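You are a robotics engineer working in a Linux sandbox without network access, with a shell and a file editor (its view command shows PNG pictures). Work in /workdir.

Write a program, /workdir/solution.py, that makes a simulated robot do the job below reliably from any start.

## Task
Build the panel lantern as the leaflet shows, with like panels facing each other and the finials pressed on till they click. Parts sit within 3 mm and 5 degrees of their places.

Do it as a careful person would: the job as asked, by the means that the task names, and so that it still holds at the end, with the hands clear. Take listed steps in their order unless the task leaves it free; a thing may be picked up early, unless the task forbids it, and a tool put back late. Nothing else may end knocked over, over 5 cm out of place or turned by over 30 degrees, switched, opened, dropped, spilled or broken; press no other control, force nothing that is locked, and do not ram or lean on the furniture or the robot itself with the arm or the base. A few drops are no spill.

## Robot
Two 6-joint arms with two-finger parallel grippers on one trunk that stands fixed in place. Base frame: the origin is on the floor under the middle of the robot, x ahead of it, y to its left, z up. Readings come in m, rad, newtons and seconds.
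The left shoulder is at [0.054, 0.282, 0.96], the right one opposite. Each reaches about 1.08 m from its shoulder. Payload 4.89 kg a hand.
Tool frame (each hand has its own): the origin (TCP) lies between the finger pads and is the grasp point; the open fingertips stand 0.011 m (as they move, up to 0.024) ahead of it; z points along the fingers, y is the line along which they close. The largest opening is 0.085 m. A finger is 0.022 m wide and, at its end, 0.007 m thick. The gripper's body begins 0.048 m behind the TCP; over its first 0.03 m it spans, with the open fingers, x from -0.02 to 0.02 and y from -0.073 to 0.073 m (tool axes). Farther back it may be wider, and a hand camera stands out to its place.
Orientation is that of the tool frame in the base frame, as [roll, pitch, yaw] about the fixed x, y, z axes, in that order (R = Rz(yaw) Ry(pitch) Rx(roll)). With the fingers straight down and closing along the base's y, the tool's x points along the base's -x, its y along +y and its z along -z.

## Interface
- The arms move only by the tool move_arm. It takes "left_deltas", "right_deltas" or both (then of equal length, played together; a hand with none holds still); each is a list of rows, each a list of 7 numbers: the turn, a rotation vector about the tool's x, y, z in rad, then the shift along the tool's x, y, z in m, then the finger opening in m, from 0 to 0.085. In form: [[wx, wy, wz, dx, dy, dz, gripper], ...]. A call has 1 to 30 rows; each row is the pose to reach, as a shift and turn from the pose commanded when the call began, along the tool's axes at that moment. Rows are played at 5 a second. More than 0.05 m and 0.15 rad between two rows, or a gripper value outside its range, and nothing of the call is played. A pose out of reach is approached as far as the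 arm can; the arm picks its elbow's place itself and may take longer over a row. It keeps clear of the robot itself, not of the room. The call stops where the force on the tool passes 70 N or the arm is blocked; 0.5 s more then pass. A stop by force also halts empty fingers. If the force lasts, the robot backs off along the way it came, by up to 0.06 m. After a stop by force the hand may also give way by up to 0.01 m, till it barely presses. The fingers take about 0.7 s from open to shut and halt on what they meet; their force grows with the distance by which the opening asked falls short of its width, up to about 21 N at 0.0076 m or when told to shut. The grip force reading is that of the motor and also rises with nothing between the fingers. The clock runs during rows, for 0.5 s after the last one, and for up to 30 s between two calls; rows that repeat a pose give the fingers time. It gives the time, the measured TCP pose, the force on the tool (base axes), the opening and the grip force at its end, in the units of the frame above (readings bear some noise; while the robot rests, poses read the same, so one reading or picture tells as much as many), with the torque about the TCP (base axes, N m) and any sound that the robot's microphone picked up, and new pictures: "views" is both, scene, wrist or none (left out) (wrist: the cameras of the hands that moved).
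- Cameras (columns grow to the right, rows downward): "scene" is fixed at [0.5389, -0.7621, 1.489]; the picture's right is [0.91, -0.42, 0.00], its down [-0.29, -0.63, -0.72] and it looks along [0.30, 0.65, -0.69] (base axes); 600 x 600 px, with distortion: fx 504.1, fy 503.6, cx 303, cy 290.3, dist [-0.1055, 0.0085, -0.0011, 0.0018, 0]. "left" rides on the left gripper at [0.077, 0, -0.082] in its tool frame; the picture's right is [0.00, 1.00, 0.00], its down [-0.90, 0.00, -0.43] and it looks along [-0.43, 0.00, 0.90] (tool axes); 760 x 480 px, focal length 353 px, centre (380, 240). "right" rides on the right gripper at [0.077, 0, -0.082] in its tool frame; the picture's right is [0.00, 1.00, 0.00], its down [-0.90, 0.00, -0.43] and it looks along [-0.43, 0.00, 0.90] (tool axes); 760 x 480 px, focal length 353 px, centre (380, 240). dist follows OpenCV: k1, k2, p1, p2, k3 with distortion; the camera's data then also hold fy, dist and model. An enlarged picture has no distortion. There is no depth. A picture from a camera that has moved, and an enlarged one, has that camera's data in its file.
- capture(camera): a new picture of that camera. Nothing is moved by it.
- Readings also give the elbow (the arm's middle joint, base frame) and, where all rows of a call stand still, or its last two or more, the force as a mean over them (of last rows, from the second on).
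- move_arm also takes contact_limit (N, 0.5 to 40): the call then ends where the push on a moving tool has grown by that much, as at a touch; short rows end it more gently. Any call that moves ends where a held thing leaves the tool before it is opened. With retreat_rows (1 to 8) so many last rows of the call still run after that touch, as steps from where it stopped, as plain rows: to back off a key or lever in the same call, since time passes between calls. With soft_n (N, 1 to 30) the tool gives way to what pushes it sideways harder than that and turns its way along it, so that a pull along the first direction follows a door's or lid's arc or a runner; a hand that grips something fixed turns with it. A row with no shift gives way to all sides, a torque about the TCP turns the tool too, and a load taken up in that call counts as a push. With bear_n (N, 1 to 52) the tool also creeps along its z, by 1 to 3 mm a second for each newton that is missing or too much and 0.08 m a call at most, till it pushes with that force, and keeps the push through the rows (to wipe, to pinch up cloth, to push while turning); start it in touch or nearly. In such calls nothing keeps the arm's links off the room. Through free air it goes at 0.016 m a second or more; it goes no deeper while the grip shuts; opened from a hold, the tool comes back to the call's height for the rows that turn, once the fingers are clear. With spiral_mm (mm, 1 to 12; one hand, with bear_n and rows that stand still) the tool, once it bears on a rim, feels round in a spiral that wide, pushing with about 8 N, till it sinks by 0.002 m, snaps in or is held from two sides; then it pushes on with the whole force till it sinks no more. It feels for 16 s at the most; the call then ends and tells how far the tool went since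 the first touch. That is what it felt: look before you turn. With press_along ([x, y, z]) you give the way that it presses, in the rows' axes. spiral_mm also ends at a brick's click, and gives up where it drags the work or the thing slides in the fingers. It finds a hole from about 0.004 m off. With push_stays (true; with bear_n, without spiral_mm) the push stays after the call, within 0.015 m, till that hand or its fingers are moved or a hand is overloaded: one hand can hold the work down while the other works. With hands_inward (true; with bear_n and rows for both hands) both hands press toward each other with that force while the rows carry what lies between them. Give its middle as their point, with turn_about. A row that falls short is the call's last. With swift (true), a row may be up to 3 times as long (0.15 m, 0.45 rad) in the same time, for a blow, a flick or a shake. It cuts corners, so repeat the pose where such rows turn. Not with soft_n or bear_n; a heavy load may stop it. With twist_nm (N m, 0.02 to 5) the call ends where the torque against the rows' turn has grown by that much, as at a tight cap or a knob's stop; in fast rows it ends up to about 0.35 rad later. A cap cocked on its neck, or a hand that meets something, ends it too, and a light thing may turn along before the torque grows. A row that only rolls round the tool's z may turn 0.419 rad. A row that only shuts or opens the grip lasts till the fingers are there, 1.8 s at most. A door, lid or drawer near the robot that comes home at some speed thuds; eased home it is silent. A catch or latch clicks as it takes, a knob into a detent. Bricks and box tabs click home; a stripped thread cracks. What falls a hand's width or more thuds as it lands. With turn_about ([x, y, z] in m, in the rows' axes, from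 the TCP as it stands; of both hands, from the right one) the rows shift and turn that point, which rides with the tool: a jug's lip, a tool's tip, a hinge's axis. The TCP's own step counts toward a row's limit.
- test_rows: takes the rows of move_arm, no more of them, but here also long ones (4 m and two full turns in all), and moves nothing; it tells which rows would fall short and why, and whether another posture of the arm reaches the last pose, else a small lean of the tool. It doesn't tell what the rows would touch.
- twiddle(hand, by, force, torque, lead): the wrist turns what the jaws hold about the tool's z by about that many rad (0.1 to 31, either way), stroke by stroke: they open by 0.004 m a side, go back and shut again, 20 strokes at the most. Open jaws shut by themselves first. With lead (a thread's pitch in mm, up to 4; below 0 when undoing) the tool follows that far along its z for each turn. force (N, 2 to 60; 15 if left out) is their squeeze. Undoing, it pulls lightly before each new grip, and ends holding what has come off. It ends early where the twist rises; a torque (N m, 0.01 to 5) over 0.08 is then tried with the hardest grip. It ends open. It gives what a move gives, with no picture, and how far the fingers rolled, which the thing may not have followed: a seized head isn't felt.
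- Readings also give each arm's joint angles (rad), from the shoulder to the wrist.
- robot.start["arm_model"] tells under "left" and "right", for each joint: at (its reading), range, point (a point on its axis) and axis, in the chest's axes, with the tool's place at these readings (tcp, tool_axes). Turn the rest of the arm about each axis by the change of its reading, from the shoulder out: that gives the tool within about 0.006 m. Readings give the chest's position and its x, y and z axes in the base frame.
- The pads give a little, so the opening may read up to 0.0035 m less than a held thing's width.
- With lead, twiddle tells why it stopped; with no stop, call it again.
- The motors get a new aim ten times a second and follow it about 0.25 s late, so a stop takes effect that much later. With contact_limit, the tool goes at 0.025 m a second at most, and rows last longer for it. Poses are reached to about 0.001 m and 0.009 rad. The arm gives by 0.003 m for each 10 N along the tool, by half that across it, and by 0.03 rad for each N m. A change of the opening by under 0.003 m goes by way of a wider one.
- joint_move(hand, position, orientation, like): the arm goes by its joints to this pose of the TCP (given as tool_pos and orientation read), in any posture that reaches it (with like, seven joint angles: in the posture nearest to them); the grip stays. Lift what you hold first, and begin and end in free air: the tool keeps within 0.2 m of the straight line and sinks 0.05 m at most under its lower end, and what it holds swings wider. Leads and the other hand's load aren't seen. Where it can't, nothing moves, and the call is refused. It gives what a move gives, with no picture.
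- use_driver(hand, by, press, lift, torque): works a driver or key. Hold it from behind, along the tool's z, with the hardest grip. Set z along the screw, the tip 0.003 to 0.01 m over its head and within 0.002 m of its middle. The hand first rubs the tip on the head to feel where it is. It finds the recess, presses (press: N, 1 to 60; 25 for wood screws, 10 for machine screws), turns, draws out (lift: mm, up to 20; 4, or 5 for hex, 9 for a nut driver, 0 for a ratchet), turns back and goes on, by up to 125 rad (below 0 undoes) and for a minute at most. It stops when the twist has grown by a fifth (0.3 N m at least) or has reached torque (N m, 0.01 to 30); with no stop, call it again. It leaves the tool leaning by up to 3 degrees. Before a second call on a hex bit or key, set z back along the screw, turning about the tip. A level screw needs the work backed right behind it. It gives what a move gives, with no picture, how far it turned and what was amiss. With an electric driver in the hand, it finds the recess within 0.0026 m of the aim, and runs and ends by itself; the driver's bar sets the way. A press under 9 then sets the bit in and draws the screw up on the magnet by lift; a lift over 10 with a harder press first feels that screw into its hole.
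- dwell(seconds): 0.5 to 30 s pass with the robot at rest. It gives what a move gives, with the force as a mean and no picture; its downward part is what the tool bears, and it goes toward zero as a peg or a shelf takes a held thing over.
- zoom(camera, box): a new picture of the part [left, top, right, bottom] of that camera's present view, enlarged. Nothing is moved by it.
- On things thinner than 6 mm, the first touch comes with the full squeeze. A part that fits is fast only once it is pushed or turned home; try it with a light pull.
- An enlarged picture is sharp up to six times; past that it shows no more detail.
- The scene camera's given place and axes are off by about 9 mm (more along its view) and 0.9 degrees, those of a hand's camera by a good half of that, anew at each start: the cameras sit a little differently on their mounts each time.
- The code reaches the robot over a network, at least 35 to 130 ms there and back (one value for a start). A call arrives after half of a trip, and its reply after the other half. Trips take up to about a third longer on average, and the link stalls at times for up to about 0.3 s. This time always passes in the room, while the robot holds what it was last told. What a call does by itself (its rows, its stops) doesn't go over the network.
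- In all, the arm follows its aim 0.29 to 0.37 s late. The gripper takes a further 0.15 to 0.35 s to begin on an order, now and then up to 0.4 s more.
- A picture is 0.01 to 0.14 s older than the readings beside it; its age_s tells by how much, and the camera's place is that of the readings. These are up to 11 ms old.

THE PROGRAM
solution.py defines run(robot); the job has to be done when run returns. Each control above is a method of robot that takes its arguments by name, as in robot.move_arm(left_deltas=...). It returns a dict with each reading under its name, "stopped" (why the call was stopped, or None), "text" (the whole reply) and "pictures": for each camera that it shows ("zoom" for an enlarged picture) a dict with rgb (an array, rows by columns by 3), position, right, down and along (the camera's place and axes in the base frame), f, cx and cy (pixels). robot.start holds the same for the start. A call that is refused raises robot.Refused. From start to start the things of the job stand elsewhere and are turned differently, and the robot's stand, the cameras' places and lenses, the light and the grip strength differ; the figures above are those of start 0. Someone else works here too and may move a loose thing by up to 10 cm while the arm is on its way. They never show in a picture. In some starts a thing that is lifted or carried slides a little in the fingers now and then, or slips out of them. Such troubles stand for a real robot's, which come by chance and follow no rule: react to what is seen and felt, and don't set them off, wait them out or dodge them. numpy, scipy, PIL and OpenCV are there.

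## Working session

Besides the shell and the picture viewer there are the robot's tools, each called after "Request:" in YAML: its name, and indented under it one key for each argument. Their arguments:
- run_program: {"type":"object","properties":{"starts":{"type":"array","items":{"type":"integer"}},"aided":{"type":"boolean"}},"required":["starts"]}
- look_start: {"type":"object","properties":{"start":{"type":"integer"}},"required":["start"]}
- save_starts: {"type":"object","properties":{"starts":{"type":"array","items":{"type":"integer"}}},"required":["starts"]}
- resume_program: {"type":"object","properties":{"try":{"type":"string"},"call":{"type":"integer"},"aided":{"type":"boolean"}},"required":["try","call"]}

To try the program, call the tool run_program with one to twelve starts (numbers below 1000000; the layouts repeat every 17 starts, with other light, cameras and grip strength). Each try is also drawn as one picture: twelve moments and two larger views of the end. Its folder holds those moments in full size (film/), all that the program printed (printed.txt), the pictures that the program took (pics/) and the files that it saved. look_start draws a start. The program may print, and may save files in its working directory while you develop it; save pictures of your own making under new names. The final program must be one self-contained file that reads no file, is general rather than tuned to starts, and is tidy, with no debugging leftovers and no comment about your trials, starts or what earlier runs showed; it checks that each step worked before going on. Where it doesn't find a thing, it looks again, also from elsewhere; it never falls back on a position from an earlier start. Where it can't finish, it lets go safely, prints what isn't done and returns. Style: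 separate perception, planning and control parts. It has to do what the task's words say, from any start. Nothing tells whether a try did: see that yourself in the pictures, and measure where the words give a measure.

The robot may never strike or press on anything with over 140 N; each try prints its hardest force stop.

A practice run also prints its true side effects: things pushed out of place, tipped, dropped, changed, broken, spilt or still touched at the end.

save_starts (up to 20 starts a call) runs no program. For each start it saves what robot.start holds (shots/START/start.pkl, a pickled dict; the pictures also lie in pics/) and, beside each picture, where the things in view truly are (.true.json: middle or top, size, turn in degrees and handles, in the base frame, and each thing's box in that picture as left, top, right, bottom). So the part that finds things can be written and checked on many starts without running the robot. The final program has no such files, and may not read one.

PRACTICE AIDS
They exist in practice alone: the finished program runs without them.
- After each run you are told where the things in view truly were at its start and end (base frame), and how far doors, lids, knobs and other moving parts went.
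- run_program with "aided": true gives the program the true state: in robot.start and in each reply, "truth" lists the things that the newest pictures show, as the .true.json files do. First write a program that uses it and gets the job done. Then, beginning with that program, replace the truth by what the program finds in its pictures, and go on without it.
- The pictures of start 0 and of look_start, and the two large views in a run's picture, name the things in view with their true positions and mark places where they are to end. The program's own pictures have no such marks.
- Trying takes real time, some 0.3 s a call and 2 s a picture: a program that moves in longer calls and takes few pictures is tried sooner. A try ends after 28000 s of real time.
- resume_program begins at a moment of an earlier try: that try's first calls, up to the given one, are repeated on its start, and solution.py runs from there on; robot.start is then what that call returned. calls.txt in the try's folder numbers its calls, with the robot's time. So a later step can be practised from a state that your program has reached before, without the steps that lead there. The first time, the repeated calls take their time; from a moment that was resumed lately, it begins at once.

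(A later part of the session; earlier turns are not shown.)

```bash
cd /workdir/work/src; cat e1_grasps.py
```

```text
# ======================================================================================
# Planning: where the parts belong, and how to take them there
# ======================================================================================

BUILD_ORDER = [(CANDLE, 0), (CHIMNEY, 0), *((POST, k) for k in range(4)), (BLUE_PANEL, 0), (BLUE_PANEL, 1),
               (RED_PANEL, 2), (RED_PANEL, 3), (CROWN, 0), (DIFFUSER, 0), *((FINIAL, k) for k in range(4))]
SLOTS = ((0, 1), (2, 3), (0, 2), (1, 3))  # the pairs of posts between which the panels go
PANELS = (BLUE_PANEL, RED_PANEL)
CROWN_LEVEL = SHOULDER - TENON
# By how much each part sinks into its place, and at which height over it it is measured.
SINKING = {CANDLE: (RING_HEIGHT, 0.033), CHIMNEY: (RING_HEIGHT, 0.067), POST: (TENON, 0.045),
           **{panel: (CROWN_LEVEL, 0.149) for panel in PANELS}, CROWN: (POST_HEIGHT - SHOULDER, 0.046),
           DIFFUSER: (PLUG_HEIGHT, 0.033), FINIAL: (0.012, 0.034)}
# How far above its place a panel may be let go and by how much it may lean, the gentlest way first.
PANEL_STYLES = ((0, 0), (0.012, 0), (0.024, 0), (0.024, 1.5), (0.04, 2), (0.055, 2.5), (0.07, 2.8), (0.07, 3.2))


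def drawn_seat(shape, number):
    """A part's place in the frame of the base."""
    posts = np.multiply(QUADRANTS, PITCH)
    if shape in PANELS:
        a, b = posts[list(SLOTS[number])]
        return shift(*(a + b) / 2) @ turn(UP, 90 * (a[0] == b[0]))
    return {POST: shift(*posts[number], -TENON), CROWN: shift(z=CROWN_LEVEL),
            DIFFUSER: shift(z=CROWN_LEVEL + CROWN_HEIGHT - PLUG_HEIGHT),
            FINIAL: shift(*posts[number], CROWN_LEVEL + CROWN_HEIGHT)}.get(shape, np.eye(4))


def spanning(frame_near, drawn, measured):
    """The frame, shifted and turned on the level, that lays the drawn points best on the measured ones."""
    a, b = (points[:, :2] - points[:, :2].mean(0) for points in (drawn, apply(np.linalg.inv(frame_near), measured)))
    turned = frame_near @ turn(UP, np.degrees(np.arctan2(np.sum(a[:, 0] * b[:, 1] - a[:, 1] * b[:, 0]), np.sum(a * b))))
    return moved(turned, (measured - apply(turned, drawn)).mean(0) * [1, 1, 0])


class Spot:
    """A plain place where a part may be set down. Its pose is given in the frame of its support, if any."""

    posts, aside, styles, clicks = (), 0, ((0, 0),), False

    def __init__(self, shape, pose, depth=0.008, supports=()):
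        self.shape, self.pose, self.supports = shape, pose, supports
        self.depth, self.hover = depth, depth + SLIDE + 0.01

    @property
    def home(self):
        """The part's pose when it is in."""
        return self.supports[0].pose @ self.pose if self.supports else self.pose

    @property
    def mouth(self):
        """The part's pose when it begins to go in."""
        return moved(self.home, self.depth * UP)

    @property
    def points(self):
        """The region where the part meets its place, to be looked at."""
        own = Part(self.shape, self.mouth).points
        low, high = own.min(0), own.max(0)
        return corners(block(*zip(low - (0.008, 0.008, 0), (*high[:2] + 0.008, low[2] + 0.025))))

    def leaning(self, lean, pose):
        """The motion that tips things toward the robot, about the lower edge of a panel at this pose.
        At the end of the arm's reach a panel goes in like that, and its posts give way with it."""
        return pose @ turn(EX * np.sign(pose[0, 1]), lean) @ np.linalg.inv(pose)

    def track(self, drop=0.0, lean=0.0):
        """The part's poses on its way in: to be measured, hovering, entering, engaged and to be let go."""
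        home, mouth = self.home, self.mouth
        hovering = moved(self.leaning(2.8 * lean, mouth) @ mouth, (self.hover - self.depth) * UP)
        inside = np.array([moved(mouth, -min(0.03, 0.7 * self.depth) * UP), moved(home, drop * UP)])
        return np.array([moved(hovering, self.aside), hovering, self.leaning(2 * lean, mouth) @ mouth,
                         *self.leaning(lean, home) @ inside])

    def holds(self, part):
        """Whether the part sits here. It cannot be too low, so that is put down to the pictures."""
        offset = part.middle - Part(self.shape, self.home).middle
        offset[2] = max(offset[2] - 0.0007, 0)
        tilt = angle_between((part.pose @ self.shape.turns)[:, :3, 2], self.home[:3, 2]).min()
        return np.linalg.norm(offset) < 0.0027 and tilt < 4.2


class Seat(Spot):
    """A part's place on the lantern, as given by the parts that are there already."""

    def __init__(self, scene, shape, number):
        self.scene, self.shape, self.number, self.clicks = scene, shape, number, shape is FINIAL
        self.depth, self.hover = SINKING[shape]
        posts = {CROWN: range(4), FINIAL: [number]}.get(shape, SLOTS[number] if shape in PANELS else [])
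        self.posts = [scene.built[POST, k] for k in posts]
        self.supports = [scene.built[CROWN, 0] if shape in (DIFFUSER, FINIAL) else scene.base, *self.posts]
        self.drawn_posts = np.array([drawn_seat(POST, k)[:3, 3] for k in posts])
        if shape in PANELS:
            self.aside, self.styles = 0.022 * unit(scene.base.pose[:3, 3] - self.home[:3, 3]), PANEL_STYLES

    @property
    def tops(self):
        return np.array([apply(post.pose, POST_HEIGHT * UP) for post in self.posts])

    @property
    def home(self):
        frame_below = self.supports[0].pose @ np.linalg.inv(drawn_seat(self.supports[0].shape, 0))
        home = frame_below @ drawn_seat(self.shape, self.number)
        if self.shape is FINIAL:  # its pin has some play in the crown
            return moved(home, np.clip((self.tops[0] - home[:3, 3]) * [1, 1, 0], -0.0012, 0.0012))
        return home

    @property
    def mouth(self):
        """Posts have some play, so it is their pins or the tops of their grooves that count."""
        if len(self.posts) < 2:
            return super().mouth
        meeting = self.tops
        if self.shape in PANELS:
            grooves = [(post.pose @ POST.turns @ (0.007, 0, SHOULDER, 1))[:, :3] for post in self.posts]
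            meeting = np.array([ends[np.linalg.norm(ends - meeting.mean(0), axis=1).argmin()] for ends in grooves])
        below = spanning(self.scene.base.pose, self.drawn_posts, meeting)
        return moved(below @ drawn_seat(self.shape, self.number), self.depth * UP)


@dataclass(eq=False)
class Handling:
    """A family of grips."""
    width: float  # of the part between the pads
    opening: float
    grips: np.ndarray = None  # tool poses in the part's frame
    costs: np.ndarray = None
    pitches: np.ndarray = None  # of the tool from its grip as it takes the part, which then swings into line
    sag: float = 0.0  # by which the part may hang lower for that
    rise: float = 1.0  # how far up the empty hand goes for each length that it is drawn back


def handling(shape, width, tilts, floors, overshoots=(0.009,), spots=(np.eye(4),), spare=0.018, toll=0):
    """All grips that lean by one of the tilts, with the pads' lowest corner at one of the floors and
    their tips so far past one of the spots. What comes earlier in each list is preferred."""
    found, breadth = [], np.ptp(corners(shape.boxes)[:, 0])
    for tilt, roll, *options in itertools.product(tilts, (0, 180), *map(enumerate, (floors, overshoots, spots))):
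        ranks, (floor, overshoot, spot) = zip(*options)
        height = floor + overshoot * np.cos(np.radians(tilt)) + FINGER_WIDTH / 2 * np.sin(np.radians(tilt))
        grip = spot @ shift(z=height) @ turn(EY, -tilt) @ FINGERS_DOWN @ turn(UP, roll)
        cost = toll + np.dot(ranks, (0.3, 0.4, 0)) + 1.3 * abs(spot[0, 3]) / breadth + ((tilt - 30) / 55) ** 2
        found.append((grip @ shift(z=overshoot - fingertips(width)), cost))
    grips, costs = map(np.array, zip(*found))
    free = clearance(carried(hand_boxes(width + 0.004), grips), shape.boxes) > 0.002
    return Handling(width, width + spare, grips[free], costs[free], np.tile(np.eye(4), (free.sum(), 1, 1)))


def scooping(opening=0.02):
    """Shallow grips on the edges of a panel that lies low. The hand is pitched to keep off the floor
    as one finger goes under the edge."""
    half, found = PANEL_WIDTH / 2, []
    edges = [*(shift(x, 0, PANEL_HEIGHT) for x in (0, -0.03)),
             *(shift(-half, 0, z) @ turn(EY, -slant) for z in (0.06, 0.09) for slant in (90, 55)),
             shift(0.005 - half, 0, PANEL_HEIGHT - 0.005) @ turn(EY, -45)]
    for edge, roll, depth, pitch in itertools.product(edges, (0, 180), (0.016, 0.011, 0.007), (0, 15, 27, 36, 45, 54)):
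        to_edge = shift(z=fingertips(PANEL_THICKNESS) - depth)
        grip = edge @ FINGERS_DOWN @ turn(UP, roll) @ np.linalg.inv(to_edge)
        for sign in (-1, 1):
            pitched = to_edge @ turn(EX, sign * pitch) @ shift(y=sign * 0.007) @ np.linalg.inv(to_edge)
            if clearance(carried(whole_hand(opening), (grip @ pitched)[None]), RED_PANEL.boxes) > 0.001:
                found.append((grip, 3 - 100 * depth + (pitch / 45) ** 2, pitched))
    return Handling(PANEL_THICKNESS, opening, *map(np.array, zip(*found)), sag=0.085, rise=0)


HANDLING = {
    CANDLE: handling(CANDLE, 0.038, range(0, 91, 15), [0.0095]),
    CHIMNEY: handling(CHIMNEY, 0.0508, range(0, 91, 15), [0.035]),
    POST: handling(POST, 0.018, (25, 40, 55, 70, 80, 90), (0.1, 0.075), (0.009, 0.004)),
    CROWN: handling(CROWN, 0.033, range(0, 61, 15), [-0.004], [0], [shift(y=-0.0586), shift(y=0.0586)]),
    DIFFUSER: handling(DIFFUSER, 0.018, range(0, 61, 15), [0.012], spots=[turn(UP, by) for by in range(0, 90, 15)]),
    FINIAL: handling(FINIAL, 0.02, (22, *range(0, 136, 15)), [0.003], (0.009, 0.006, 0.003), [shift(), shift(0.005)]),
    **dict.fromkeys(PANELS, handling(RED_PANEL, PANEL_THICKNESS, (0, 15, 30, 45, 55, 65, 71, 76),
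                                     PANEL_HEIGHT - np.array([0.048, 0.036, 0.026, 0.018, 0.011]),
                                     spots=[shift(x) for x in (0, -0.015, -0.028, -0.04)]))}
MAKESHIFT = {  # further grips, for parts that are astray or hemmed in
    POST: handling(POST, 0.018, range(45, 136, 15), (0.09, 0.115, 0.07, 0.05, 0.03), (0.004, -0.001),
                   spare=0.009, toll=1),
    CROWN: handling(CROWN, 0.033, range(0, 46, 15), (-0.004, 0.0025), [0],
                    [shift(x, y) for x in (0, -0.02, 0.02) for y in (-0.0586, 0.0586)], spare=0.011, toll=1),
    CANDLE: handling(CANDLE, 0.038, range(45, 166, 15), (0.003, -0.003), (0.006, 0.002), spare=0.012, toll=3),
    FINIAL: handling(FINIAL, 0.02, range(50, 131, 10), (0.003, -0.001, -0.005), (0.005, 0.002), spare=0.009, toll=3),
    **dict.fromkeys(PANELS, scooping())}
LEAST_REACH = 0.004


def withdrawn(poses, share=1.0, rise=1.0):
    """The tool poses drawn back and up in the plane of the pads, from where the hand comes to a part."""
    closing = poses[..., :3, 1]
    return moved(poses, 0.06 * share * unit(rise * unit(UP - closing * closing[..., 2:]) - poses[..., :3, 2]))


def reach_cost(slack):
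    return np.where(slack > LEAST_REACH, 2 * ramp(slack, 0.06, 0) ** 2 + 3 * ramp(slack, 0.01, 0), np.inf)


def station_costs(side, how, shut, obstacles):
    """The cost of each track of tool poses, at whose last pose a part is taken or left."""
    opened = np.stack([withdrawn(shut[:, -1], share, how.rise) for share in (0, 0.4, 1)], 1)
    costs = reach_cost(joints_for(side, np.concatenate([shut, opened], 1))[1].min(1))
    for stations, opening in ((opened, how.opening), (shut, how.width)):
        for fingers, least, ample in ((True, 0.0008, 0.005), (False, 0.003, 0.014)):
            live = np.isfinite(costs)
            stack = stations[live].reshape(-1, 4, 4)
            bulk = carried(finger_boxes(opening), stack) if fingers else arm_boxes(side, stack, hand_boxes(opening))
            gaps = clearance(bulk, obstacles, ample).reshape(-1, stations.shape[1]).min(1)
            costs[live] += np.where(gaps > least, (0.3 if fingers else 0.7) * ramp(gaps, ample, least), np.inf)
    return costs


def best_turns(side, how, track, turns, grips, obstacles):
    """For each grip, which of a part's equivalent turns suits the arm best on this track, and its cost."""
    tools = track @ turns[:, None] @ grips[:, None, None]
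    costs = station_costs(side, how, tools.reshape(-1, *track.shape), obstacles).reshape(tools.shape[:2])
    costs += 0.05 * abs(joints_for(side, tools[:, :, -1])[0] - joints_for(side, HOMES[side])[0]).sum(-1)
    costs += 0.5 * (turns[:, 2, 2] < 0)
    return turns[costs.argmin(1)], costs.min(1)


def free_height(part, obstacles):
    """How far a part has to go straight up to be free."""
    heights = np.array([0.015, 0.02, 0.03, 0.045, 0.06, 0.09, 0.12, 0.135, 0.15, 0.16])
    lifted = carried(part.shape.boxes, moved(part.pose, np.outer(heights, UP)))
    return min(heights[clearance(lifted, obstacles) > 0.006], default=heights[-1])


@dataclass
class Transfer:
    cost: float
    side: str
    part: Part
    how: Handling
    grip: np.ndarray  # the tool's pose in the part's frame, after the part's turn at either end
    pick_turn: np.ndarray
    pitch: np.ndarray  # of the tool as it takes the part
    lift: float
    place: Spot = None
    place_turn: np.ndarray = None
    style: tuple = (0, 0)

    @property
    def pick(self):
        return self.part.pose @ self.pick_turn @ self.grip @ self.pitch

    def approach(self, share=1.0):
        return withdrawn(self.pick, share, self.how.rise)

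    @property
    def lifted(self):
        return moved(self.pick, self.lift * UP)

    @property
    def track(self):
        return self.place.track(*self.style) @ self.place_turn

    def adapt(self, grip):
        """Takes a bolder style if this grip leaves too little reach. Returns whether the place is in reach."""
        def slack(style):
            return joints_for(self.side, replace(self, style=style).track @ grip)[1].min()

        bolder = [style for style in self.place.styles if style >= self.style]
        self.style = max(bolder, key=lambda style: min(slack(style), 1.5 * LEAST_REACH))
        return slack(self.style) > 0

    def resembles(self, other):
        return self.side == other.side and distance_between(self.grip @ self.pitch, other.grip @ other.pitch) < 0.03


def plan_picks(part, obstacles):
    """The ways in which the arms can take the part."""
    shape, height, picks = part.shape, free_height(part, obstacles) + SLIDE, []
    for how in filter(None, (HANDLING[shape], MAKESHIFT.get(shape))):
        track = moved(part.pose, np.outer((1, 0.25, 0), (height + how.sag) * UP))
        for side in SIDES:
            turns, costs = best_turns(side, how, track, shape.turns, how.grips @ how.pitches, obstacles)
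            picks += [Transfer(cost, side, part, how, *option, height + how.sag)
                      for cost, *option in zip(costs + how.costs, how.grips, turns, how.pitches) if cost < np.inf]
        if picks and not part.astray:
            break
    return picks


def plan_transfers(picks, place, obstacles):
    """The picks by which a part can also be taken to this place, the best first."""
    transfers, families = [], dict.fromkeys((pick.side, pick.how) for pick in picks)
    for style, (side, how) in itertools.product(place.styles, families):
        toll, bound = np.dot(style, (80, 0.5)), min((transfer.cost for transfer in transfers), default=np.inf)
        chosen = [pick for pick in picks if (pick.side, pick.how) == (side, how) and pick.cost + toll < bound + 1]
        if chosen:
            grips = np.array([pick.grip for pick in chosen])
            turns, costs = best_turns(side, how, place.track(*style), place.shape.turns, grips, obstacles)
            transfers += [replace(pick, cost=pick.cost + cost + toll, place=place, place_turn=place_turn, style=style)
                          for pick, place_turn, cost in zip(chosen, turns, costs) if cost < np.inf]
    return sorted(transfers, key=lambda transfer: transfer.cost)


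DRAG_LENGTHS = (0.012, 0.03, 0.06, 0.09, 0.12, 0.16, 0.22)
DRAG_TURNS = np.array([turn(UP, heading) @ turn(EY, -tilt) @ FINGERS_DOWN @ turn(UP, roll) @ shift(z=-fingertips(0))
                       for tilt in (0, 20, 32, 42, 52, 62, 74) for heading in range(0, 360, 10 if tilt else 360)
                       for roll in range(0, 360, 45)])
SHUT_HAND = Handling(0, 0)


def touches_on(part, side, obstacles):
    """Tool poses in which an arm's shut fingertips rest on top of a part."""
    eyes = [part.middle + share * (point - part.middle) + UP for point in part.points for share in (0.4, 0.75)]
    tops = [eye - UP * drop for eye in eyes if (drop := first_hits(eye, -UP[None], part.boxes)[0]) < np.inf]
    turns = moved(DRAG_TURNS, np.outer(abs(DRAG_TURNS[:, 2, :2]) @ (FINGER_WIDTH / 2, 0.007), UP))
    touches = np.concatenate([moved(turns, top) for top in np.unique(np.round(tops, 3), axis=0)])
    touches = np.random.default_rng(0).permutation(touches[joints_for(side, touches)[1] > LEAST_REACH])[:6000]
    return touches[np.isfinite(station_costs(side, SHUT_HAND, touches[:, None], obstacles))][:400]


def plan_drags(part, scene):
    """Ways to drag a part to where it can be taken, the shortest first: the arm, its pose and its shift."""
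    obstacles = scene.obstacles(part)
    options = {side: touches for side in SIDES if len(touches := touches_on(part, side, obstacles))}
    least = min(clearance(part.boxes[None], obstacles)[0], 0) - 0.002
    for length, heading in itertools.product(DRAG_LENGTHS, range(0, 360, 30)) if options else ():
        by = length * (scene.site @ turn(UP, heading))[:3, 0]
        steps = np.outer(np.linspace(1, 0, 2 + int(length / 0.02)), by)
        there = replace(part, pose=moved(part.pose, by))
        if (apply(np.linalg.inv(scene.site), there.middle)[0] < TABLE_X[0] + 0.025
                or clearance(carried(part.boxes, frame(steps)), obstacles).min() < least
                or len(plan_picks(there, obstacles)) < 5):
            continue
        for side, touches in options.items():
            tracks = np.stack([withdrawn(moved(touches, by)), *(moved(touches, step) for step in steps)], 1)
            ahead = ((touches @ shift(z=fingertips(0)))[:, :3, 3] - part.middle) @ unit(by)
            costs = station_costs(side, SHUT_HAND, tracks, obstacles) + 10 * abs(ahead + 0.015)
            costs += 2 * touches[:, 2, 2] + abs(touches[:, 2, 1])
            if costs.min() < np.inf:
                yield side, touches[costs.argmin()], by


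def finished_lantern(scene):
    return join(*(carried(shape.boxes, scene.base.pose @ drawn_seat(shape, k)) for shape, k in BUILD_ORDER))


def holder_spots(scene, part):
    """The empty places in the holders that take such a part. A panel may also stand on its side."""
    shape, spots = part.shape, []
    if shape in PANELS:
        sideways = shift(z=PANEL_WIDTH / 2) @ turn(EY, 90) @ shift(z=-PANEL_HEIGHT / 2)
        spots = [Spot(shape, way, SLOT_DEPTH, [slot]) for way in (np.eye(4), sideways) for slot in scene.loose(SLOT)]
    elif shape is POST:
        spots = [Spot(shape, scene.site @ rest, TENON) for rest in POST_RESTS]
    elif shape is CROWN:
        spots = [Spot(shape, scene.site @ CROWN_REST)]
    return [spot for spot in spots if not spot.holds(part)
            and clearance(carried(shape.boxes, spot.track()[:2]), scene.things(part)).min() > 0.005]


def floor_spots(scene, part):
    """The most open places for the part on the board in front of the base: upright, or else with its top
    toward the robot, or else as it lies."""
    shape = part.shape
    floor = scene.floor(*np.reshape(np.meshgrid((-0.165, -0.135), np.arange(-0.33, 0.09, 0.03)), (2, -1)))
    floor = floor[np.linalg.norm(floor - part.middle, axis=1) > 0.05]
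    ways = [turn(EX, 90), turn(EX, -90)] if shape is POST else [np.eye(4)]
    if shape in (CANDLE, FINIAL) and part.pose[2, 2] < 0.5:
        ways += [turn(UP, heading) @ turn(EY, -90) for heading in (0, -50, 50)]
    for turned in (*(scene.site @ ways), *[part.pose] * (shape in BULK)):
        poses = set_on(shape, turned, floor)
        room = clearance(carried(shape.boxes, poses), scene.things(part), 0.04)
        best = np.argsort(0.1 * abs(floor[:, 1]) - room)[:3]
        yield from (Spot(shape, poses[k]) for k in best if room[k] > 0.012)


def free_spots(scene, part):
    return [*holder_spots(scene, part), *(floor_spots(scene, part) if part.shape in (POST, *BULK) else ())]
```

```bash
cd /workdir/work/src; cat g_job.py
```

```text
# ======================================================================================
# The job
# ======================================================================================

LOOSE_PARTS = {DIFFUSER: 1, CHIMNEY: 1, CANDLE: 1, FINIAL: 4}  # large ones first: they hide small ones
OVERVIEWS = ((0.68, 0.27, 1.17), (0.6, 0.2, 1.3), (0.75, 0.4, 1.25))  # places of the left camera
CALIBRATION_VIEWS = ((-10, 0, 0.3), (35, 22, 0.27), (-30, 30, 0.4), (-75, 8, 0.29), (10, 35, 0.33), (-45, 5, 0.36))
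TABLE_PATCHES = [(x, y) for x in (-0.15, 0.12) for y in (-0.42, -0.14, 0.14, 0.42)]
TRIES = 8
CLICK_TRIES = 4  # a finial that is still silent after these is left till the others are on


class Job:
    def __init__(self, robot):
        self.scene = Scene()
        self.hands = Hands(robot, self.scene)
        self.failures = []  # the transfers that went wrong in the present step
        self.drags = 0  # how often a part has been dragged in it
        self.random = np.random.default_rng(0)  # so that a second search looks from other places

    def survey(self):
        """Finds the board, calibrates the cameras on it and finds all parts."""
        scene, views = self.scene, self.find_board()
        scene.unexplored = carried(join(block((-0.3, 0.3), (-0.7, 0.7), (TABLE_LEVEL, 0.065)),
                                        block((0.2, 0.5), (-0.5, 0.5), (TABLE_LEVEL, 0.26))), scene.site)
        racked = join(*(part.boxes for part in scene.parts if part.shape not in (BASE, HOLDERS)))
        for plan in (CALIBRATION_VIEWS[:4], CALIBRATION_VIEWS[4:]):
            views += self.calibration_views(plan)
            poses = calibrate(views, scene.site, carried(racked, np.linalg.inv(scene.site)))
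            if poses:
                break
        else:
            raise Mishap('the base is not seen well enough')
        scene.lay_out(poses[BASE])
        scene.lay_out(poses[BASE], rack_colours(views, scene))
        scene.parts.append(Part(CROWN, poses[CROWN]))
        scene.parts += filter(None, [find_leaflet(views, scene)])
        for shape, count in LOOSE_PARTS.items():
            find_parts(shape, count, spots(shape, views, scene)[:count + 2], views, scene)
        for shape, count in LOOSE_PARTS.items():
            self.search(shape, count, scene.site[:3, 3], views)
        scene.unexplored = join()

    def find_board(self):
        axes = turn(EY, 8) @ FINGERS_DOWN
        views = []
        for x, y, z in OVERVIEWS:
            for side, arm in self.hands.arms.items():
                pose = moved(axes, (x, SIDES[side] * y - 0.05, z) - apply(axes, CAMERA_MOUNT[:3, 3]))
                if self.hands.travel(arm, pose):
                    views.append(self.hands.look(arm))
                    arm.camera.balance(views[-1].rgb)
            site = find_board(views[-2:])
            if site is not None:
                self.scene.lay_out(site)
                return views[-2:]
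        raise Mishap('the board is not to be seen')

    def calibration_views(self, plan):
        """Views of the base from both arms. Where one is out of reach, a flatter one stands in for it."""
        views, target = [], apply(self.scene.site, -0.04 * EY)
        for side, arm in self.hands.arms.items():
            self.hands.park(self.hands.other(arm))
            for heading, tilt, distance in plan:
                turns = [turn(UP, SIDES[side] * heading) @ turn(EY, -by) @ FINGERS_DOWN for by in range(tilt, 60, 6)]
                poses = [moved(axes, target - apply(axes @ CAMERA_MOUNT, distance * UP)) for axes in turns]
                poses = [pose for pose in poses if joints_for(side, pose)[1] > 2 * LEAST_REACH]
                if poses and self.hands.travel(arm, poses[0]):
                    views.append(self.hands.look(arm))
        return views

    def search(self, shape, count, near, views=()):
        """Looks over the table, from `near` outward, until so many loose parts of this shape are known."""
        scene, views, tried = self.scene, list(views), [np.full(3, np.inf)]
        plan = np.transpose(TABLE_PATCHES) + self.random.uniform(-0.03, 0.03, (2, 1))
        patches = sorted(scene.floor(*plan), key=lambda patch: np.linalg.norm(patch - near))
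        for patch in [None if views else np.r_[near[:2], patches[0][2]], *patches]:
            if len(scene.loose(shape)) >= count:
                break
            region = None if patch is None else corners(box(patch, (0.2, 0.24, 0.02)))
            fresh = [] if patch is None else self.hands.views_of(region, 0.32, 2, enlarged=False, steepness=0.75)
            views += fresh
            for spot in spots(shape, views, scene)[:count + 1] if shape in BULK else ():
                if len(scene.loose(shape)) < count and np.linalg.norm(tried - spot, axis=1).min() > 0.015:
                    tried.append(spot)
                    find_parts(shape, 1, [spot], self.close_views(shape, spot), scene)
            if fresh and len(scene.loose(shape)) < count:
                self.track_down(shape, patch + 0.05 * UP, fresh)

    def track_down(self, shape, near, views):
        """Adds a part to the scene that the views show near this point, however it lies."""
        scene = self.scene
        part, vote = hunt(shape, near, 0.09, views, scene)
        for _ in range(2):
            if vote < 0.06:
                return
            scene.parts.append(part)
            views = views[-3:] + self.hands.views_of(part.points, 0.26, 3, part)
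            scene.parts.remove(part)
            part, vote = hunt(shape, part.middle, 0.03, views, scene)
            found = settle(part, views, scene)
            if vote > 0.04 and found.count > 60 and found.score + 0.1 * vote > SURE + 0.02:
                scene.parts.append(Part(shape, found.pose, astray=True))
                return

    def close_views(self, shape, spot, subject=None):
        size = 1.3 * max(BULK[shape][1], shape.height)
        return self.hands.views_of(corners(box(spot + size / 2 * UP, np.full(3, size))), 0.2, 2, subject)

    def inspect(self, part):
        """Takes a close look at a part. Returns whether it is there."""
        scene, floor = self.scene, self.scene.floor_under(part)
        if part.shape in BULK and part.points[:, 2].min() < floor[2] + 0.015:
            views, known = self.close_views(part.shape, floor, part), scene.things(part)
            found = settle(part, views, scene) if part.astray else identify(part.shape, floor, views, known)
            part.pose = found.pose if found.score > SURE else part.pose
            return found.score > SURE
        views = self.hands.views_of(part.points, 0.25, 2, part)
        heights = np.outer((0, 0.008, 0.016, 0.024, 0.032), UP)
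        return refit(part, views, scene, 0.0012, 1.5, least=0.45, shifts=heights).score > 0.45

    def locate(self, part, poses):
        """Looks for a part at these poses, and returns whether it is at one of them. If it isn't, it is
        struck from the scene and searched for on the table."""
        near = part.middle
        for pose in poses:
            part.pose = pose
            if self.inspect(part):
                return True
        self.scene.parts.remove(part)
        self.search(part.shape, len(self.scene.loose(part.shape)) + 1, near)
        return False

    def sits(self, part, place, views):
        """Whether the part is in its place. Where the views do not show that, a closer look decides."""
        expected = part.pose
        found = refit(part, views, self.scene, 0.001, 1.2, least=0.4, shifts=np.outer((0, 0.007), UP))
        return (found.score > 0.4 and place.holds(part)) or (self.locate(part, [expected]) and place.holds(part))

    def plan(self, part, places):
        """The best transfer to the first of the places that allows one. Grips that have failed count less."""
        obstacles = self.scene.obstacles(part)
        picks = plan_picks(part, obstacles)
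        for pick in picks:
            pick.cost += 0.7 * sum(map(pick.resembles, self.failures))
        transfers = (transfer for place in places for transfer in plan_transfers(picks, place, obstacles)[:6])
        return next((transfer for transfer in transfers if has_route(transfer, obstacles)), None)

    def choose(self, seat):
        """The loose part that is best taken to the seat. One that is nearly in it comes first, and so does
        one that is astray, unless it has to wait till the others are out of its way."""
        def distance(part):
            return np.linalg.norm(part.middle - Part(seat.shape, seat.home).middle)

        parts = sorted(self.scene.loose(seat.shape), key=distance)
        if len(parts) == 1 or distance(parts[0]) < 0.05:
            return parts[0]
        for part in parts:
            if part.astray and (distance(part) < 0.12 or plan_picks(part, self.scene.obstacles(part))):
                return part
        transfers = [transfer for part in parts if (transfer := self.plan(part, [seat]))]
        return min(transfers, key=lambda t: t.cost + distance(t.part)).part if transfers else parts[0]

    def carry_out(self, transfer):
        """Moves a part to its place, and returns whether it sits there. A finial on its pin is only pressed."""
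        hands, part, place = self.hands, transfer.part, transfer.place
        arm = hands.arms[transfer.side]
        origin, home = part.pose @ transfer.pick_turn, place.home @ transfer.place_turn
        try:
            hands.take(transfer)
            if place.clicks and np.linalg.norm((origin - home)[:3, 3]) < 0.006:
                arm.press_on(arm.aim)
            else:
                hands.lift(transfer)
                hands.insert(transfer)
        except Mishap:
            self.failures.append(transfer)
            self.recover(transfer, origin, home)
            raise
        arm.let_go(transfer.how)
        part.pose, part.astray = home, False
        if place.clicks and not part.fast:
            self.failures.append(transfer)
            raise Mishap('the finial has not clicked, or has come loose again')
        views = hands.both_views(part.points)
        refit_supports(place.supports[:1], views, self.scene)
        return self.sits(part, place, views)

    def recover(self, transfer, origin, home):
        """Leaves the hand empty and clear after a mishap, and finds out where the part is."""
        arm, part, place = self.hands.arms[transfer.side], transfer.part, None
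        if arm.load:
            back = Spot(part.shape, origin, max(transfer.lift - SLIDE - 0.01, 0.008))
            spots = free_spots(self.scene, part)
            place = self.hands.put_down(transfer, [back, *spots] if part.shape in BULK else [*spots, back])
        arm.let_go(transfer.how)
        if place:
            part.astray = part.astray and place is back
        guesses = [Part(part.shape, pose) for pose in ([place.home] if place else [origin, home])]
        self.locate(part, [guess.pose for guess in guesses if np.hypot(*(guess.middle - part.middle)[:2]) < 0.04])

    def set_aside(self, part):
        transfer = self.plan(part, free_spots(self.scene, part))
        if transfer:
            self.carry_out(transfer)
        return transfer is not None

    def drag_free(self, part):
        """Drags a part to where it can be taken. Returns whether there was a way to."""
        ways = list(itertools.islice(plan_drags(part, self.scene), 2 * self.drags + 2))
        for side, touch, by in ways[2 * self.drags:] or ways:
            self.drags += 1
            if self.hands.drag(side, touch, by):
                part.pose = moved(part.pose, by)
                self.locate(part, [])
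                return True
        return False

    def clear_the_way(self):
        """Fetches the finials that the finished lantern would put out of reach."""
        for part in self.scene.loose(FINIAL):
            picks = plan_picks(part, join(self.scene.obstacles(part), finished_lantern(self.scene)))
            if min((pick.cost for pick in picks), default=np.inf) > 2.5 and self.locate(part, [part.pose]):
                self.set_aside(part)

    def install(self, shape, number):
        """Makes one try at a step of the leaflet, or at what has to be done before it."""
        scene, seat = self.scene, Seat(self.scene, shape, number)
        if not scene.loose(shape):
            self.search(shape, 1, scene.site[:3, 3])
        if not scene.loose(shape):
            raise Mishap(f'no {shape.name} is to be found')
        part = self.choose(seat)
        if shape in BULK and not self.locate(part, [part.pose]):
            raise Mishap(f'the {shape.name} is not where it was')
        if not seat.holds(part) or (seat.clicks and not part.fast and len(self.failures) < CLICK_TRIES):
            transfer = self.plan(part, [seat])
            if not transfer or (part.astray and transfer.style[0]):
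                if self.make_room(part) or not transfer:
                    raise Mishap(f'the {shape.name} cannot be taken straight to its place')
            if not self.carry_out(transfer):
                raise Mishap(f'the {shape.name} does not sit in its place')
        part.pose = min(part.pose @ shape.turns, key=lambda pose: distance_between(pose, seat.home))
        scene.built[shape, number] = part  # with its frame turned as drawn, since later seats count from that

    def make_room(self, part):
        """Sets a part aside, or else the nearest loose part that can be. Returns whether there was one."""
        def distance(other):
            return np.linalg.norm(other.middle - part.middle)

        others = [other for shape in HANDLING for other in self.scene.loose(shape)
                  if other is part or other.astray or shape in BULK]
        near = sorted((other for other in others if distance(other) < 0.15), key=distance)
        return any(self.set_aside(other) or ((other.astray or other is part) and self.drag_free(other))
                   for other in near)

    def review_frame(self):
        """Looks over the open lantern, and takes back the steps whose parts are found elsewhere."""
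        scene = self.scene
        views = self.hands.views_of(apply(scene.base.pose, corners(box(0.07 * UP, np.full(3, 0.14)))), 0.28, 2)
        refit_supports([scene.base], views, scene)
        for step, part in list(scene.built.items()):
            if fit(part.shape, part.pose, views, scene.things(part), 0.001, 1.2).refuted:
                count = len(scene.loose(part.shape))
                del scene.built[step]
                if not self.locate(part, [part.pose]) and len(scene.loose(part.shape)) == count:
                    scene.parts.append(part)
                    scene.built[step] = part

    def review_top(self):
        """Looks over the top of the lantern, and takes back the steps whose parts are loose or out of place."""
        scene, crown = self.scene, self.scene.built[CROWN, 0]
        views = self.hands.views_of(np.vstack([crown.points, crown.points + 0.025 * UP]), 0.24, 2, crown)
        refit_supports([crown], views, scene)
        for step, part in list(scene.built.items()):
            if part.shape in (DIFFUSER, FINIAL):
                del scene.built[step]
                seat = Seat(scene, *step)
                if self.sits(part, seat, views) and (part.fast or not seat.clicks):
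                    scene.built[step] = part

    def assemble(self):
        """Takes the steps that are not done yet, in their order."""
        built, tries = self.scene.built, dict.fromkeys(BUILD_ORDER, 0)
        while step := next((step for step in BUILD_ORDER if step not in built), None):
            tries[step] += 1 if self.scene.loose(step[0]) else 3  # a search of the table takes long
            if tries[step] > TRIES:
                raise Mishap(f'the {step[0].name} could not be fitted')
            try:
                self.install(*step)
                self.failures, self.drags = [], 0
            except Mishap as mishap:
                print(f'Trying again: {mishap}.')
                if built and (CROWN, 0) not in built:
                    self.review_frame()

    def build(self):
        self.survey()
        with contextlib.suppress(Mishap):
            self.clear_the_way()
        for _ in range(2):
            if len(self.scene.built) < len(BUILD_ORDER):
                self.assemble()
                self.review_top()


def run(robot):
    job = Job(robot)
    try:
        job.build()
    except Mishap as mishap:
        print(f'Giving up: {mishap}.')
    for arm in job.hands.arms.values():
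        with contextlib.suppress(Mishap):
            job.hands.park(arm)
    missing = [shape.name for shape, number in BUILD_ORDER if (shape, number) not in job.scene.built]
    print(f'Not done: {", ".join(missing)}.' if missing else 'The lantern is built.')
```

```bash
cd /workdir/work/src; cat f1_arm.py; cat ../zp.py; cat ../rp.py; cat ../dev.py; cat ../mkres.py
```

```text
# ======================================================================================
# Control: one arm
# ======================================================================================

CLICK_PUSHES = ((3, 0), (6, 0), (12, 0.007))  # each a force in newtons, and how far a finial is raised before it


class Mishap(Exception):
    """Something did not go as planned."""


class Ear:
    """Puts the clicks and pops that are heard down to the part that was gripped last."""

    def __init__(self):
        self.part = None

    def listen(self, reply):
        sounds = re.findall(r'snap|click|pop', ' '.join(re.findall(r'heard.*', reply['text'])))
        if sounds and self.part:
            self.part.fast = sounds[-1] != 'pop'


class Arm:
    """An arm with its gripper and camera. Poses are given in the frame that both arms share."""

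    def __init__(self, robot, side, ear):
        self.robot, self.side, self.ear, self.camera = robot, side, ear, Camera()
        self.opening = WIDE_OPEN
        self.load = self.grip = None  # the part in the fingers, and the tool's pose in the part's frame
        self.grasped_at = None  # the tool's pose when it took the load
        self.note(robot.start)
        self.commanded = self.reading  # rows count from this pose, which no reading tells exactly
        self.plain_picture = robot.start['pictures'][side]

    def call(self, control, **arguments):
        try:
            reply = control(**arguments)
        except self.robot.Refused as refusal:
            raise Mishap(f'the robot refused: {refusal}') from refusal
        self.ear.listen(reply)
        return reply

    def note(self, reply):
        position, angles, force, self.width = (
            reply[f'{self.side}_{name}'] for name in ('tool_pos', 'orientation', 'wrist_force', 'gripper_width'))
        self.reading = frame(position, Rotation.from_euler('xyz', angles).as_matrix())
        self.force = np.linalg.norm(force)

    @property
    def pose(self):
        return self.camera.offset @ self.reading

    @property
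    def aim(self):
        return self.camera.offset @ self.commanded

    @property
    def eye(self):
        return (self.pose @ CAMERA_MOUNT)[:3, 3]

    @property
    def hand(self):
        return whole_hand(np.clip(self.width, 0, WIDE_OPEN))

    @property
    def load_boxes(self):
        return carried(self.load.shape.boxes, np.linalg.inv(self.grip)) if self.load else join()

    def bulk(self, *poses):
        """The arm's boxes where it is, and at these poses."""
        return join(*arm_boxes(self.side, np.array([self.pose, *poses]), self.hand))

    def play(self, poses, **options):
        """Runs through the poses, a row each. Returns whether the robot went all the way."""
        path = np.linalg.solve(self.camera.offset, np.array([self.aim, *poses, poses[-1]]))
        length, stopped = distance_between(path[:-1], path[1:]).sum(), None
        while len(path) > 1 and not stopped:
            steps = difference(path[0], path[1:31])
            count = 1 + np.cumprod(np.linalg.norm(np.diff(steps[:, 3:], axis=0), axis=1) < 0.148).sum()
            rows = np.c_[steps[:, 3:], steps[:, :3], np.full(len(steps), self.opening)][:count]
            reply = self.call(self.robot.move_arm, **{f'{self.side}_deltas': rows.tolist()}, views='none', **options)
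            self.note(reply)
            self.commanded, stopped = path[count], reply['stopped']
            if stopped:
                way = np.array([pose for a, b in zip(path, path[1:count + 1]) for pose in (a, *between(a, b, 0.0002))])
                self.commanded = way[np.argmin(distance_between(way, self.reading))]
            path = path[count:]
        self.follow_reading(length, 'measured one' in (stopped or '') or 'bear_n' in options)
        self.follow_load()
        return not stopped

    def follow_reading(self, length, anew):
        """After a free move the reading scatters about the commanded pose, and so tells a little of it.
        A turn that is too large for scatter shows that the commanded pose has drifted."""
        miss = difference(self.commanded, self.reading)
        if anew or (self.force < 2 and distance_between(self.commanded, self.reading) > 0.011):
            self.commanded = self.reading
        elif self.force < 2 and length > 0.002:
            hint = np.clip(miss, -0.003, 0.003) * np.repeat([0.4, 0.25 * (length > 0.1)], 3)
            drift = (miss - np.clip(miss, -0.0045, 0.0045)) * np.repeat([0, 1], 3)
            self.commanded = self.commanded @ displacement(hint + drift)

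    def follow_load(self):
        part = self.load
        if part:
            part.pose = self.pose @ np.linalg.inv(self.grip)
            if self.width < 0.5 * HANDLING[part.shape].width:
                self.load = None
                raise Mishap(f'the {part.shape.name} slipped out of the fingers')

    def move(self, goal, step=0.02, **options):
        return self.play(between(self.aim, goal, step), **options)

    def swing_through(self, route):
        """Returns whether the arm got there. One that is held up goes back the way it came."""
        stops = [self.aim, *route]
        poses = [self.aim, *(pose for a, b in zip(stops, stops[1:]) for pose in (*swing_rows(self.side, a, b), b))]
        if self.play(poses[1:-1]) and distance_between(self.pose, route[-1]) < 0.02:
            return True
        way_back = poses[max(np.argmin(distance_between(np.array(poses), self.pose)) - 1, 0)::-1]
        self.play(between(self.aim, way_back[0], 0.02) + way_back[1:])
        return False

    def set_fingers(self, opening):
        if opening != self.opening:
            self.opening = opening
            self.play([self.aim])

    def grasp(self, part, grip, planned, spare):
        """Shuts the fingers. They centre the part; in their own plane the hand's miss stays in the grip."""
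        self.ear.part = part
        self.set_fingers(0.0)
        width = HANDLING[part.shape].width
        if not max(width - 0.005, 0.5 * width) < self.width < width + spare:
            raise Mishap(f'the fingers closed to {1000 * self.width:.0f} mm on the {part.shape.name}')
        self.load, self.grasped_at = part, self.pose
        self.grip = grip @ displacement(difference(planned, self.pose) * [1, 0, 1, 0, 1, 0])

    def let_go(self, how):
        """Opens the fingers and draws the hand back."""
        self.load = None
        self.set_fingers(how.opening)
        self.move(withdrawn(self.aim, rise=how.rise), 0.008)

    def lower(self, force, *legs):
        """Takes the load along the legs, each a pose and the length of the steps to it, until it meets
        so much force. Returns its height over the last pose."""
        poses = [self.aim]
        for pose, step in legs:
            poses += between(poses[-1], pose @ self.grip, step)
        self.play(poses[1:], contact_limit=force)
        return (self.load.pose - legs[-1][0])[2, 3]

    def press_on(self, seated):
        """Pushes a finial that is on its pin past this tool pose, ever harder, till it clicks. It may catch at
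        any time and would then draw post and crown up with it, so it is eased only a little between pushes."""
        for force, ease in CLICK_PUSHES:
            if not self.load.fast:
                eased, pushed = moved(self.aim, ease * UP), moved(seated, -0.001 * (1 + force) * UP)
                self.play([*between(self.aim, eased, 0.002), *between(eased, pushed, 0.001)], contact_limit=force)

    def rise(self, track):
        """Raises the load along its track, to the first pose of that."""
        above = [pose for pose in track[:0:-1] if pose[2, 3] > self.load.pose[2, 3] + 0.002]
        stops = [self.aim, *(pose @ self.grip for pose in (*above, track[0]))]
        self.play([pose for a, b in zip(stops, stops[1:]) for pose in between(a, b, 0.006)])

    def look(self, points, robot_boxes):
        """A view that is enlarged round the points; all that the camera sees if there are none."""
        plain = self.plain_picture
        size = np.array(plain['rgb'].shape[1::-1])
        low, share = np.zeros(2), 1.0
        if points is not None:
            local = apply(np.linalg.inv(self.pose @ CAMERA_MOUNT @ self.camera.error), points)
            pixels = (plain['cx'], plain['cy']) + plain['f'] * local[:, :2] / np.maximum(local[:, 2:], 0.01)
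            pixels = np.clip(pixels, 0, size)
            share = np.clip(((np.ptp(pixels, axis=0) + 50) / size).max(), 0.2, 1)
            low = np.clip((pixels.min(0) + pixels.max(0) - share * size) / 2, 0, (1 - share) * size)
        reply = self.call(self.robot.zoom, camera=self.side, box=[round(v) for v in (*low, *(low + share * size))])
        return View(reply['pictures']['zoom'], self.camera, robot_boxes)


import sys,glob,cv2,re
from mont import mont
d='/workdir/runs/'+sys.argv[1]
Z=[int(l.split()[0]) for l in open(d+'/calls.txt') if 'zoom' in l]
P=sorted(glob.glob(d+'/pics/*zoom.png'),key=lambda p:int(re.findall(r'(\d+)_zoom',p)[0]))
assert len(Z)==len(P),(len(Z),len(P))
M=dict(zip(Z,P)); ims=[]
for c in map(int,sys.argv[4:]):
    im=cv2.imread(M[c]); s=float(sys.argv[3])*760/im.shape[1]; im=cv2.resize(im,None,fx=s,fy=s,interpolation=cv2.INTER_AREA); cv2.putText(im,str(c),(5,20),0,.6,(0,0,255),2); ims.append(im)
mont(ims,'m.png',int(sys.argv[2]))
import sys,glob,cv2,re,json,pickle,os
from sol import *
np.set_printoptions(suppress=True,precision=1,linewidth=200)
def load(run):
    d='/workdir/runs/'+run
    Z=[int(l.split()[0]) for l in open(d+'/calls.txt') if 'zoom' in l]
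    P=sorted(glob.glob(d+'/pics/*zoom.png'),key=lambda p:int(re.findall(r'(\d+)_zoom',p)[0]))
    return dict(zip(Z,P))
def pic(p):
    c=json.load(open(p[:-4]+'.json')); c['rgb']=cv2.imread(p)[:,:,::-1]; return c
def tool(v): return v.camera.offset@v.given_pose@np.linalg.inv(CAMERA_MOUNT)
def setup(run):
    M=load(run); Z=list(M); cams={s:Camera() for s in SIDES}; sc=Scene(); f='/tmp/cal_%s.pkl'%run
    if os.path.exists(f):
        site,cams=pickle.load(open(f,'rb')); sc.lay_out(site); return M,cams,sc
    vs=[]
    sides=['left','right']
    for z in Z[2:14]:
        T=tool(View(pic(M[z]),Camera(),join()))
        c=min((np.degrees(np.linalg.norm(difference(T,turn(UP, SIDES[s] * h) @ turn(EY, -t) @ FINGERS_DOWN)[3:])),s) for s in SIDES for i,(h,t,d) in enumerate(CALIBRATION_VIEWS))
        if c[0]>2: break
        sides.append(c[1])
    for z,s in zip(Z,sides):
        v=View(pic(M[z]),cams[s],join()); v.robot_boxes=join(*arm_boxes(s,tool(v)[None],whole_hand(WIDE_OPEN))); vs.append(v)
        if len(vs)<3: cams[s].balance(v.rgb)
    sc.lay_out(find_board(vs[:2]))
    racked = join(*(part.boxes for part in sc.parts if part.shape not in (BASE, HOLDERS)))
    poses=calibrate(vs,sc.site,carried(racked,np.linalg.inv(sc.site))); sc.lay_out(poses[BASE])
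    pickle.dump((poses[BASE],cams),open(f,'wb')); return M,cams,sc
def pair(M,cams,z,widths):
    vs=[View(pic(M[z+k]),cams[s],join()) for k,s in enumerate(SIDES)]
    rb=join(*(join(*arm_boxes(s,tool(v)[None],whole_hand(w))) for s,v,w in zip(SIDES,vs,widths)))
    for v in vs: v.robot_boxes=rb
    return vs
def draw(vs,parts,out,sc=None):
    from mont import mont
    ims=[]
    for v in vs:
        im=v.rgb[:,:,::-1].copy()
        for p in parts:
            pts=apply(p.pose,p.shape.outline(apply(np.linalg.inv(p.pose),v.eye))[0])
            if sc: pts=pts[~hidden(v.eye,pts,join(sc.things(),v.robot_boxes))]
            px,_,ins=v.project(pts)
            for q in px[ins]: cv2.circle(im,tuple(np.round(q).astype(int)),1,(0,255,0),-1)
        ims.append(im)
    mont(ims,out,2)
# ---- development wrapper (not part of the final program) ----
import pickle as _pk, time as _tm, traceback as _tb, os as _os, resource as _rs
np.set_printoptions(suppress=True,precision=1,linewidth=220)
_L=open('log.txt','w',buffering=1); _D={'views':[],'fits':[],'truth':[]}; _S={'t':0,'depth':0,'n':0,'job':None,'truth':[],'tag':''}
def _log(*a): print('%6.1f'%_S['t'],' '*_S['depth'],*a,file=_L)
def _rel(p):
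    j=_S['job']; return (np.asarray(p)-(j.scene.site[:3,3] if j and j.scene.site is not None else 0))*1000
class _Robot:
    def __init__(s,r): s.r=r; s.start=r.start; s.Refused=r.Refused
    def move_arm(s,**k):
        r=s.inject(k) or s.r.move_arm(**k); _S['t']=r['t']; _S['n']+=1; _S['last']=(k,r); return r
    def inject(s,k):
        side=next(n[:-7] for n in k if n.endswith('_deltas')); arm=_S['job'].hands.arms[side]; rows=k[side+'_deltas']
        if not arm.load or _S.get('drop') is None: return
        if 'contact_limit' in k and _S['drop']>0.12 or len(rows)<6: return
        n=len(rows)-2 if 'contact_limit' in k else int(len(rows)*(0.1+0.8*_S['drop'])); _S['drop']=None; w=min(arm.width+0.008,0.085)
        _log('INJECTED drop of',arm.load.shape.name,'row',n,'of',len(rows))
        rows=[r[:6]+[w if i>=n-1 else r[6]] for i,r in enumerate(rows[:n+2])]
        s.r.move_arm(**{side+'_deltas':rows},views='none')
        r=s.r.move_arm(**{side+'_deltas':[[0]*6+[w]]*3},views='none'); r[side+'_gripper_width']=0.0002; r['stopped']='the held thing left the tool; the commanded pose is now the measured one'; return r
    def zoom(s,**k):
        if _tm.time()-_T0>_CAP: raise RuntimeError('dev time cap')
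        r=s.r.zoom(**k); _S['n']+=1; _S['truth']=r.get('truth') or []; _D['truth'].append(_S['truth']); return r
_play=Arm.play
def _p(self,poses,**o):
    try: return _play(self,poses,**o)
    finally:
        k,r=_S['last']; d=difference(poses[-1],self.pose)
        _log('#%d'%_S['n'],self.side[0],'%d rows'%len(poses),_rel(self.pose[:3,3]),'e',(self.pose-poses[-1])[:3,3]*1000,'%.2f'%np.degrees(np.linalg.norm(d[3:])),'F',np.array(r[self.side+'_wrist_force']),'w%.1f'%(self.width*1000),'sl%.0f'%(1000*joints_for(self.side,self.pose)[1]),o or '',('load',_rel(self.load.pose[:3,3])) if self.load else '',(r['stopped'] or '').replace('the force on the tool changed by as much as was asked','touch')[:160],*[l for l in r['text'].split('\n') if not l.startswith(('left','right','chest','t:','stopped'))])
Arm.play=_p
_look=Arm.look
def _lk(self,points,rb):
    v=_look(self,points,rb); v.id=len(_D['views']); _os.makedirs('v',exist_ok=True); cv2.imwrite('v/%03d.png'%v.id,v.rgb[:,:,::-1],[cv2.IMWRITE_PNG_COMPRESSION,1])
    _D['views'].append(dict(side=self.side,given_pose=v.given_pose,focal=v.focal,centre=v.centre,robot_boxes=v.robot_boxes,tag=_S['tag'],t=_S['t']))
    _log('view',v.id,self.side[0],'f%.0f'%v.focal,'eye',_rel(v.eye)); return v
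Arm.look=_lk
_fit=fit
def fit(shape,guess,views,obstacles,metres,degrees,pivot=None):
    f=_fit(shape,guess,views,obstacles,metres,degrees,pivot)
    who=_tb.extract_stack(limit=3); who=who[-2].name if who[-2].name!='refit' else who[-3].name
    if who not in('calibrate','identify'):
        a,b=Part(shape,guess),Part(shape,f.pose); tr=_near(b)
        _log('fit',len(_D['fits']),shape.name,[v.id for v in views],'%.2f/%d'%(f.score,f.count),'mid',_rel(b.middle),'d0',(f.pose-guess)[:3,3]*1000,'dR',np.degrees(guess[:3,:3]@difference(guess,f.pose)[3:]),'tilt%.1f'%angle_between(f.pose[:3,2],UP),tr)
    _D['fits'].append(dict(shape=shape.name,guess=guess,views=[v.id for v in views],obstacles=obstacles.astype(np.float32),metres=metres,degrees=degrees,pivot=pivot,pose=f.pose,score=f.score,who=who,tag=_S['tag']))
    return f
def _near(b):
    T=[t for t in _S['truth'] if b.shape.name.split()[-1] in t['name']]
    if not T: return ''
    t=min(T,key=lambda t:np.linalg.norm(t['centre']-b.middle)); return 'TRUE-fit %s t%s'%((t['centre']-b.middle)*1000,t.get('tilt'))
def _desc(x):
    if isinstance(x,Part): return '%s@%s t%.0f'%(x.shape.name,_rel(x.middle).round(),angle_between(x.pose[:3,2],UP))
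    if isinstance(x,Shape): return x.name
    if isinstance(x,Arm): return x.side
    if isinstance(x,Transfer): return '%s %s t%.0f%s c%.1f %s%s'%(_desc(x.part),x.side,angle_between(x.grip[:3,2],-UP),'^' if x.grip[2,0]>0.01 else '',x.cost,x.style,' SCOOP %.0f'%angle_between(x.pitch[:3,2],UP) if x.pitch[:3,3].any() else '')+(' to spot %s'%_rel(x.place.home[:3,3]).round() if type(x.place) is Spot else '')
    if isinstance(x,Search): return str(x.offset*1000)
    if isinstance(x,Fit): return 'Fit %.2f %s'%(x.score,None if x.pose is None else _rel(x.pose[:3,3]))
    if isinstance(x,(bool,int,float,np.bool_)): return str(x)
    if isinstance(x,list) and x and isinstance(x[0],Part): return ', '.join(map(_desc,x))
    return ''
def _wrap(f,name):
    def g(*a,**k):
        if name=='install': _S['tag']='%s%d'%(a[1].name,a[2])
        _log('>',name,*filter(None,map(_desc,a))); _S['depth']+=1
        try: r=f(*a,**k)
        except Exception as e: _S['depth']-=1; _log('!',name,repr(e)); raise
        _S['depth']-=1
        if _desc(r): _log('<',name,_desc(r))
        return r
    return g
for _c,_ns in ((Job,'survey search track_down inspect sits carry_out set_aside drag_free clear_the_way install review_frame review_top'),(Hands,'drag park take lift measure insert feel_in in_grooves send_home put_down')):
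    for _n in _ns.split():
        if hasattr(_c,_n): setattr(_c,_n,_wrap(getattr(_c,_n),_n))
_ro=Search.rule_out
def _r(s,o): _log('ruled out',o*1000); _ro(s,o)
Search.rule_out=_r
identify=_wrap(identify,'identify'); find_parts=_wrap(find_parts,'find_parts')
_init=Job.__init__
def _ji(s,r): _S['job']=s; _init(s,r)
Job.__init__=_ji
_T0=_tm.time(); _CAP=2700; _FAR=0.9; _SEED=0; _DROP={}; _RNG=np.random.default_rng(0)
_grasp=Arm.grasp
def _g(s,part,*a):
    _grasp(s,part,*a); n=part.shape.name.split()[-1]; p,left=_DROP.get(n,(0,0)); _S['drop']=None
    if left and _S['job'].scene.site[0,3]<_FAR and _RNG.random()<p: _DROP[n]=(p,left-1); _S['drop']=_RNG.random()
Arm.grasp=_g
_hunt=hunt
def hunt(shape,near,spread,views,scene):
    p,v=_hunt(shape,near,spread,views,scene); _D.setdefault('hunts',[]).append(dict(shape=shape.name,near=near,spread=spread,views=[w.id for w in views],parts=[(q.shape.name,q.pose) for q in scene.parts],pose=p.pose,vote=v))
    _log('hunt',len(_D['hunts'])-1,_desc(p),[w.id for w in views],'vote %.2f'%v,_near(p)); return p,v
_run=run
def run(robot):
    global _RNG; _RNG=np.random.default_rng(int(1e5*abs(robot.start['left_tool_pos'][0]))+_SEED)
    try: _run(_Robot(robot))
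    except Exception: _log(_tb.format_exc()); print(_tb.format_exc()[-300:])
    finally:
        j=_S['job']; _D['cams']={k:(a.camera.gain,a.camera.error,a.camera.offset) for k,a in j.hands.arms.items()}; _D['site']=j.scene.site
        _D['parts']=[(p.shape.name,p.pose) for p in j.scene.parts]
        _pk.dump(_D,open('dev.pkl','wb')); m='t %.0f s, cpu %.0f s, %d views, %d calls, %d MB'%(_S['t'],_tm.process_time(),len(_D['views']),_S['n'],_rs.getrusage(0).ru_maxrss/1024); _log(m); print(m)
import sys
from rp import *
run,n=sys.argv[1],int(sys.argv[2]); M,cams,sc=setup(run)
open('x_res.py','w').write('''
_CAL=%r
_SITE=np.array(%r)
def _survey(self):
    sc=self.scene; sc.unexplored=join(); sc.lay_out(_SITE.copy(),(RED_PANEL,RED_PANEL,BLUE_PANEL,BLUE_PANEL)); sc.parts.append(Part(CROWN,_SITE@CROWN_REST))
    for s,a in self.hands.arms.items(): a.camera.gain,a.camera.error,a.camera.offset=map(np.array,_CAL[s]); a.opening=round(min(a.width,0.085),3)
    for shape,k in BUILD_ORDER[:%d]:
        if not sc.loose(shape): sc.parts.append(Part(shape,None))
        p=sc.loose(shape)[0]; p.pose=_SITE@drawn_seat(shape,k); sc.built[shape,k]=p
    sc.parts.append(Part(LEAFLET,_SITE@shift(0.17,0,TABLE_LEVEL)))
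    for x,y in %s: sc.parts.append(Part(FINIAL,shift(x,y,_SITE[2,3]+BOARD_LEVEL)))
Job.survey=_survey; Job.clear_the_way=lambda s:None
_run2=run
def run(robot):
    robot.start['pictures']={s:robot.capture(camera=s)['pictures'][s] for s in SIDES}; _run2(robot)
'''%({s:(c.gain.tolist(),c.error.tolist(),c.offset.tolist()) for s,c in cams.items()},sc.site.tolist(),n,sys.argv[3]))
```

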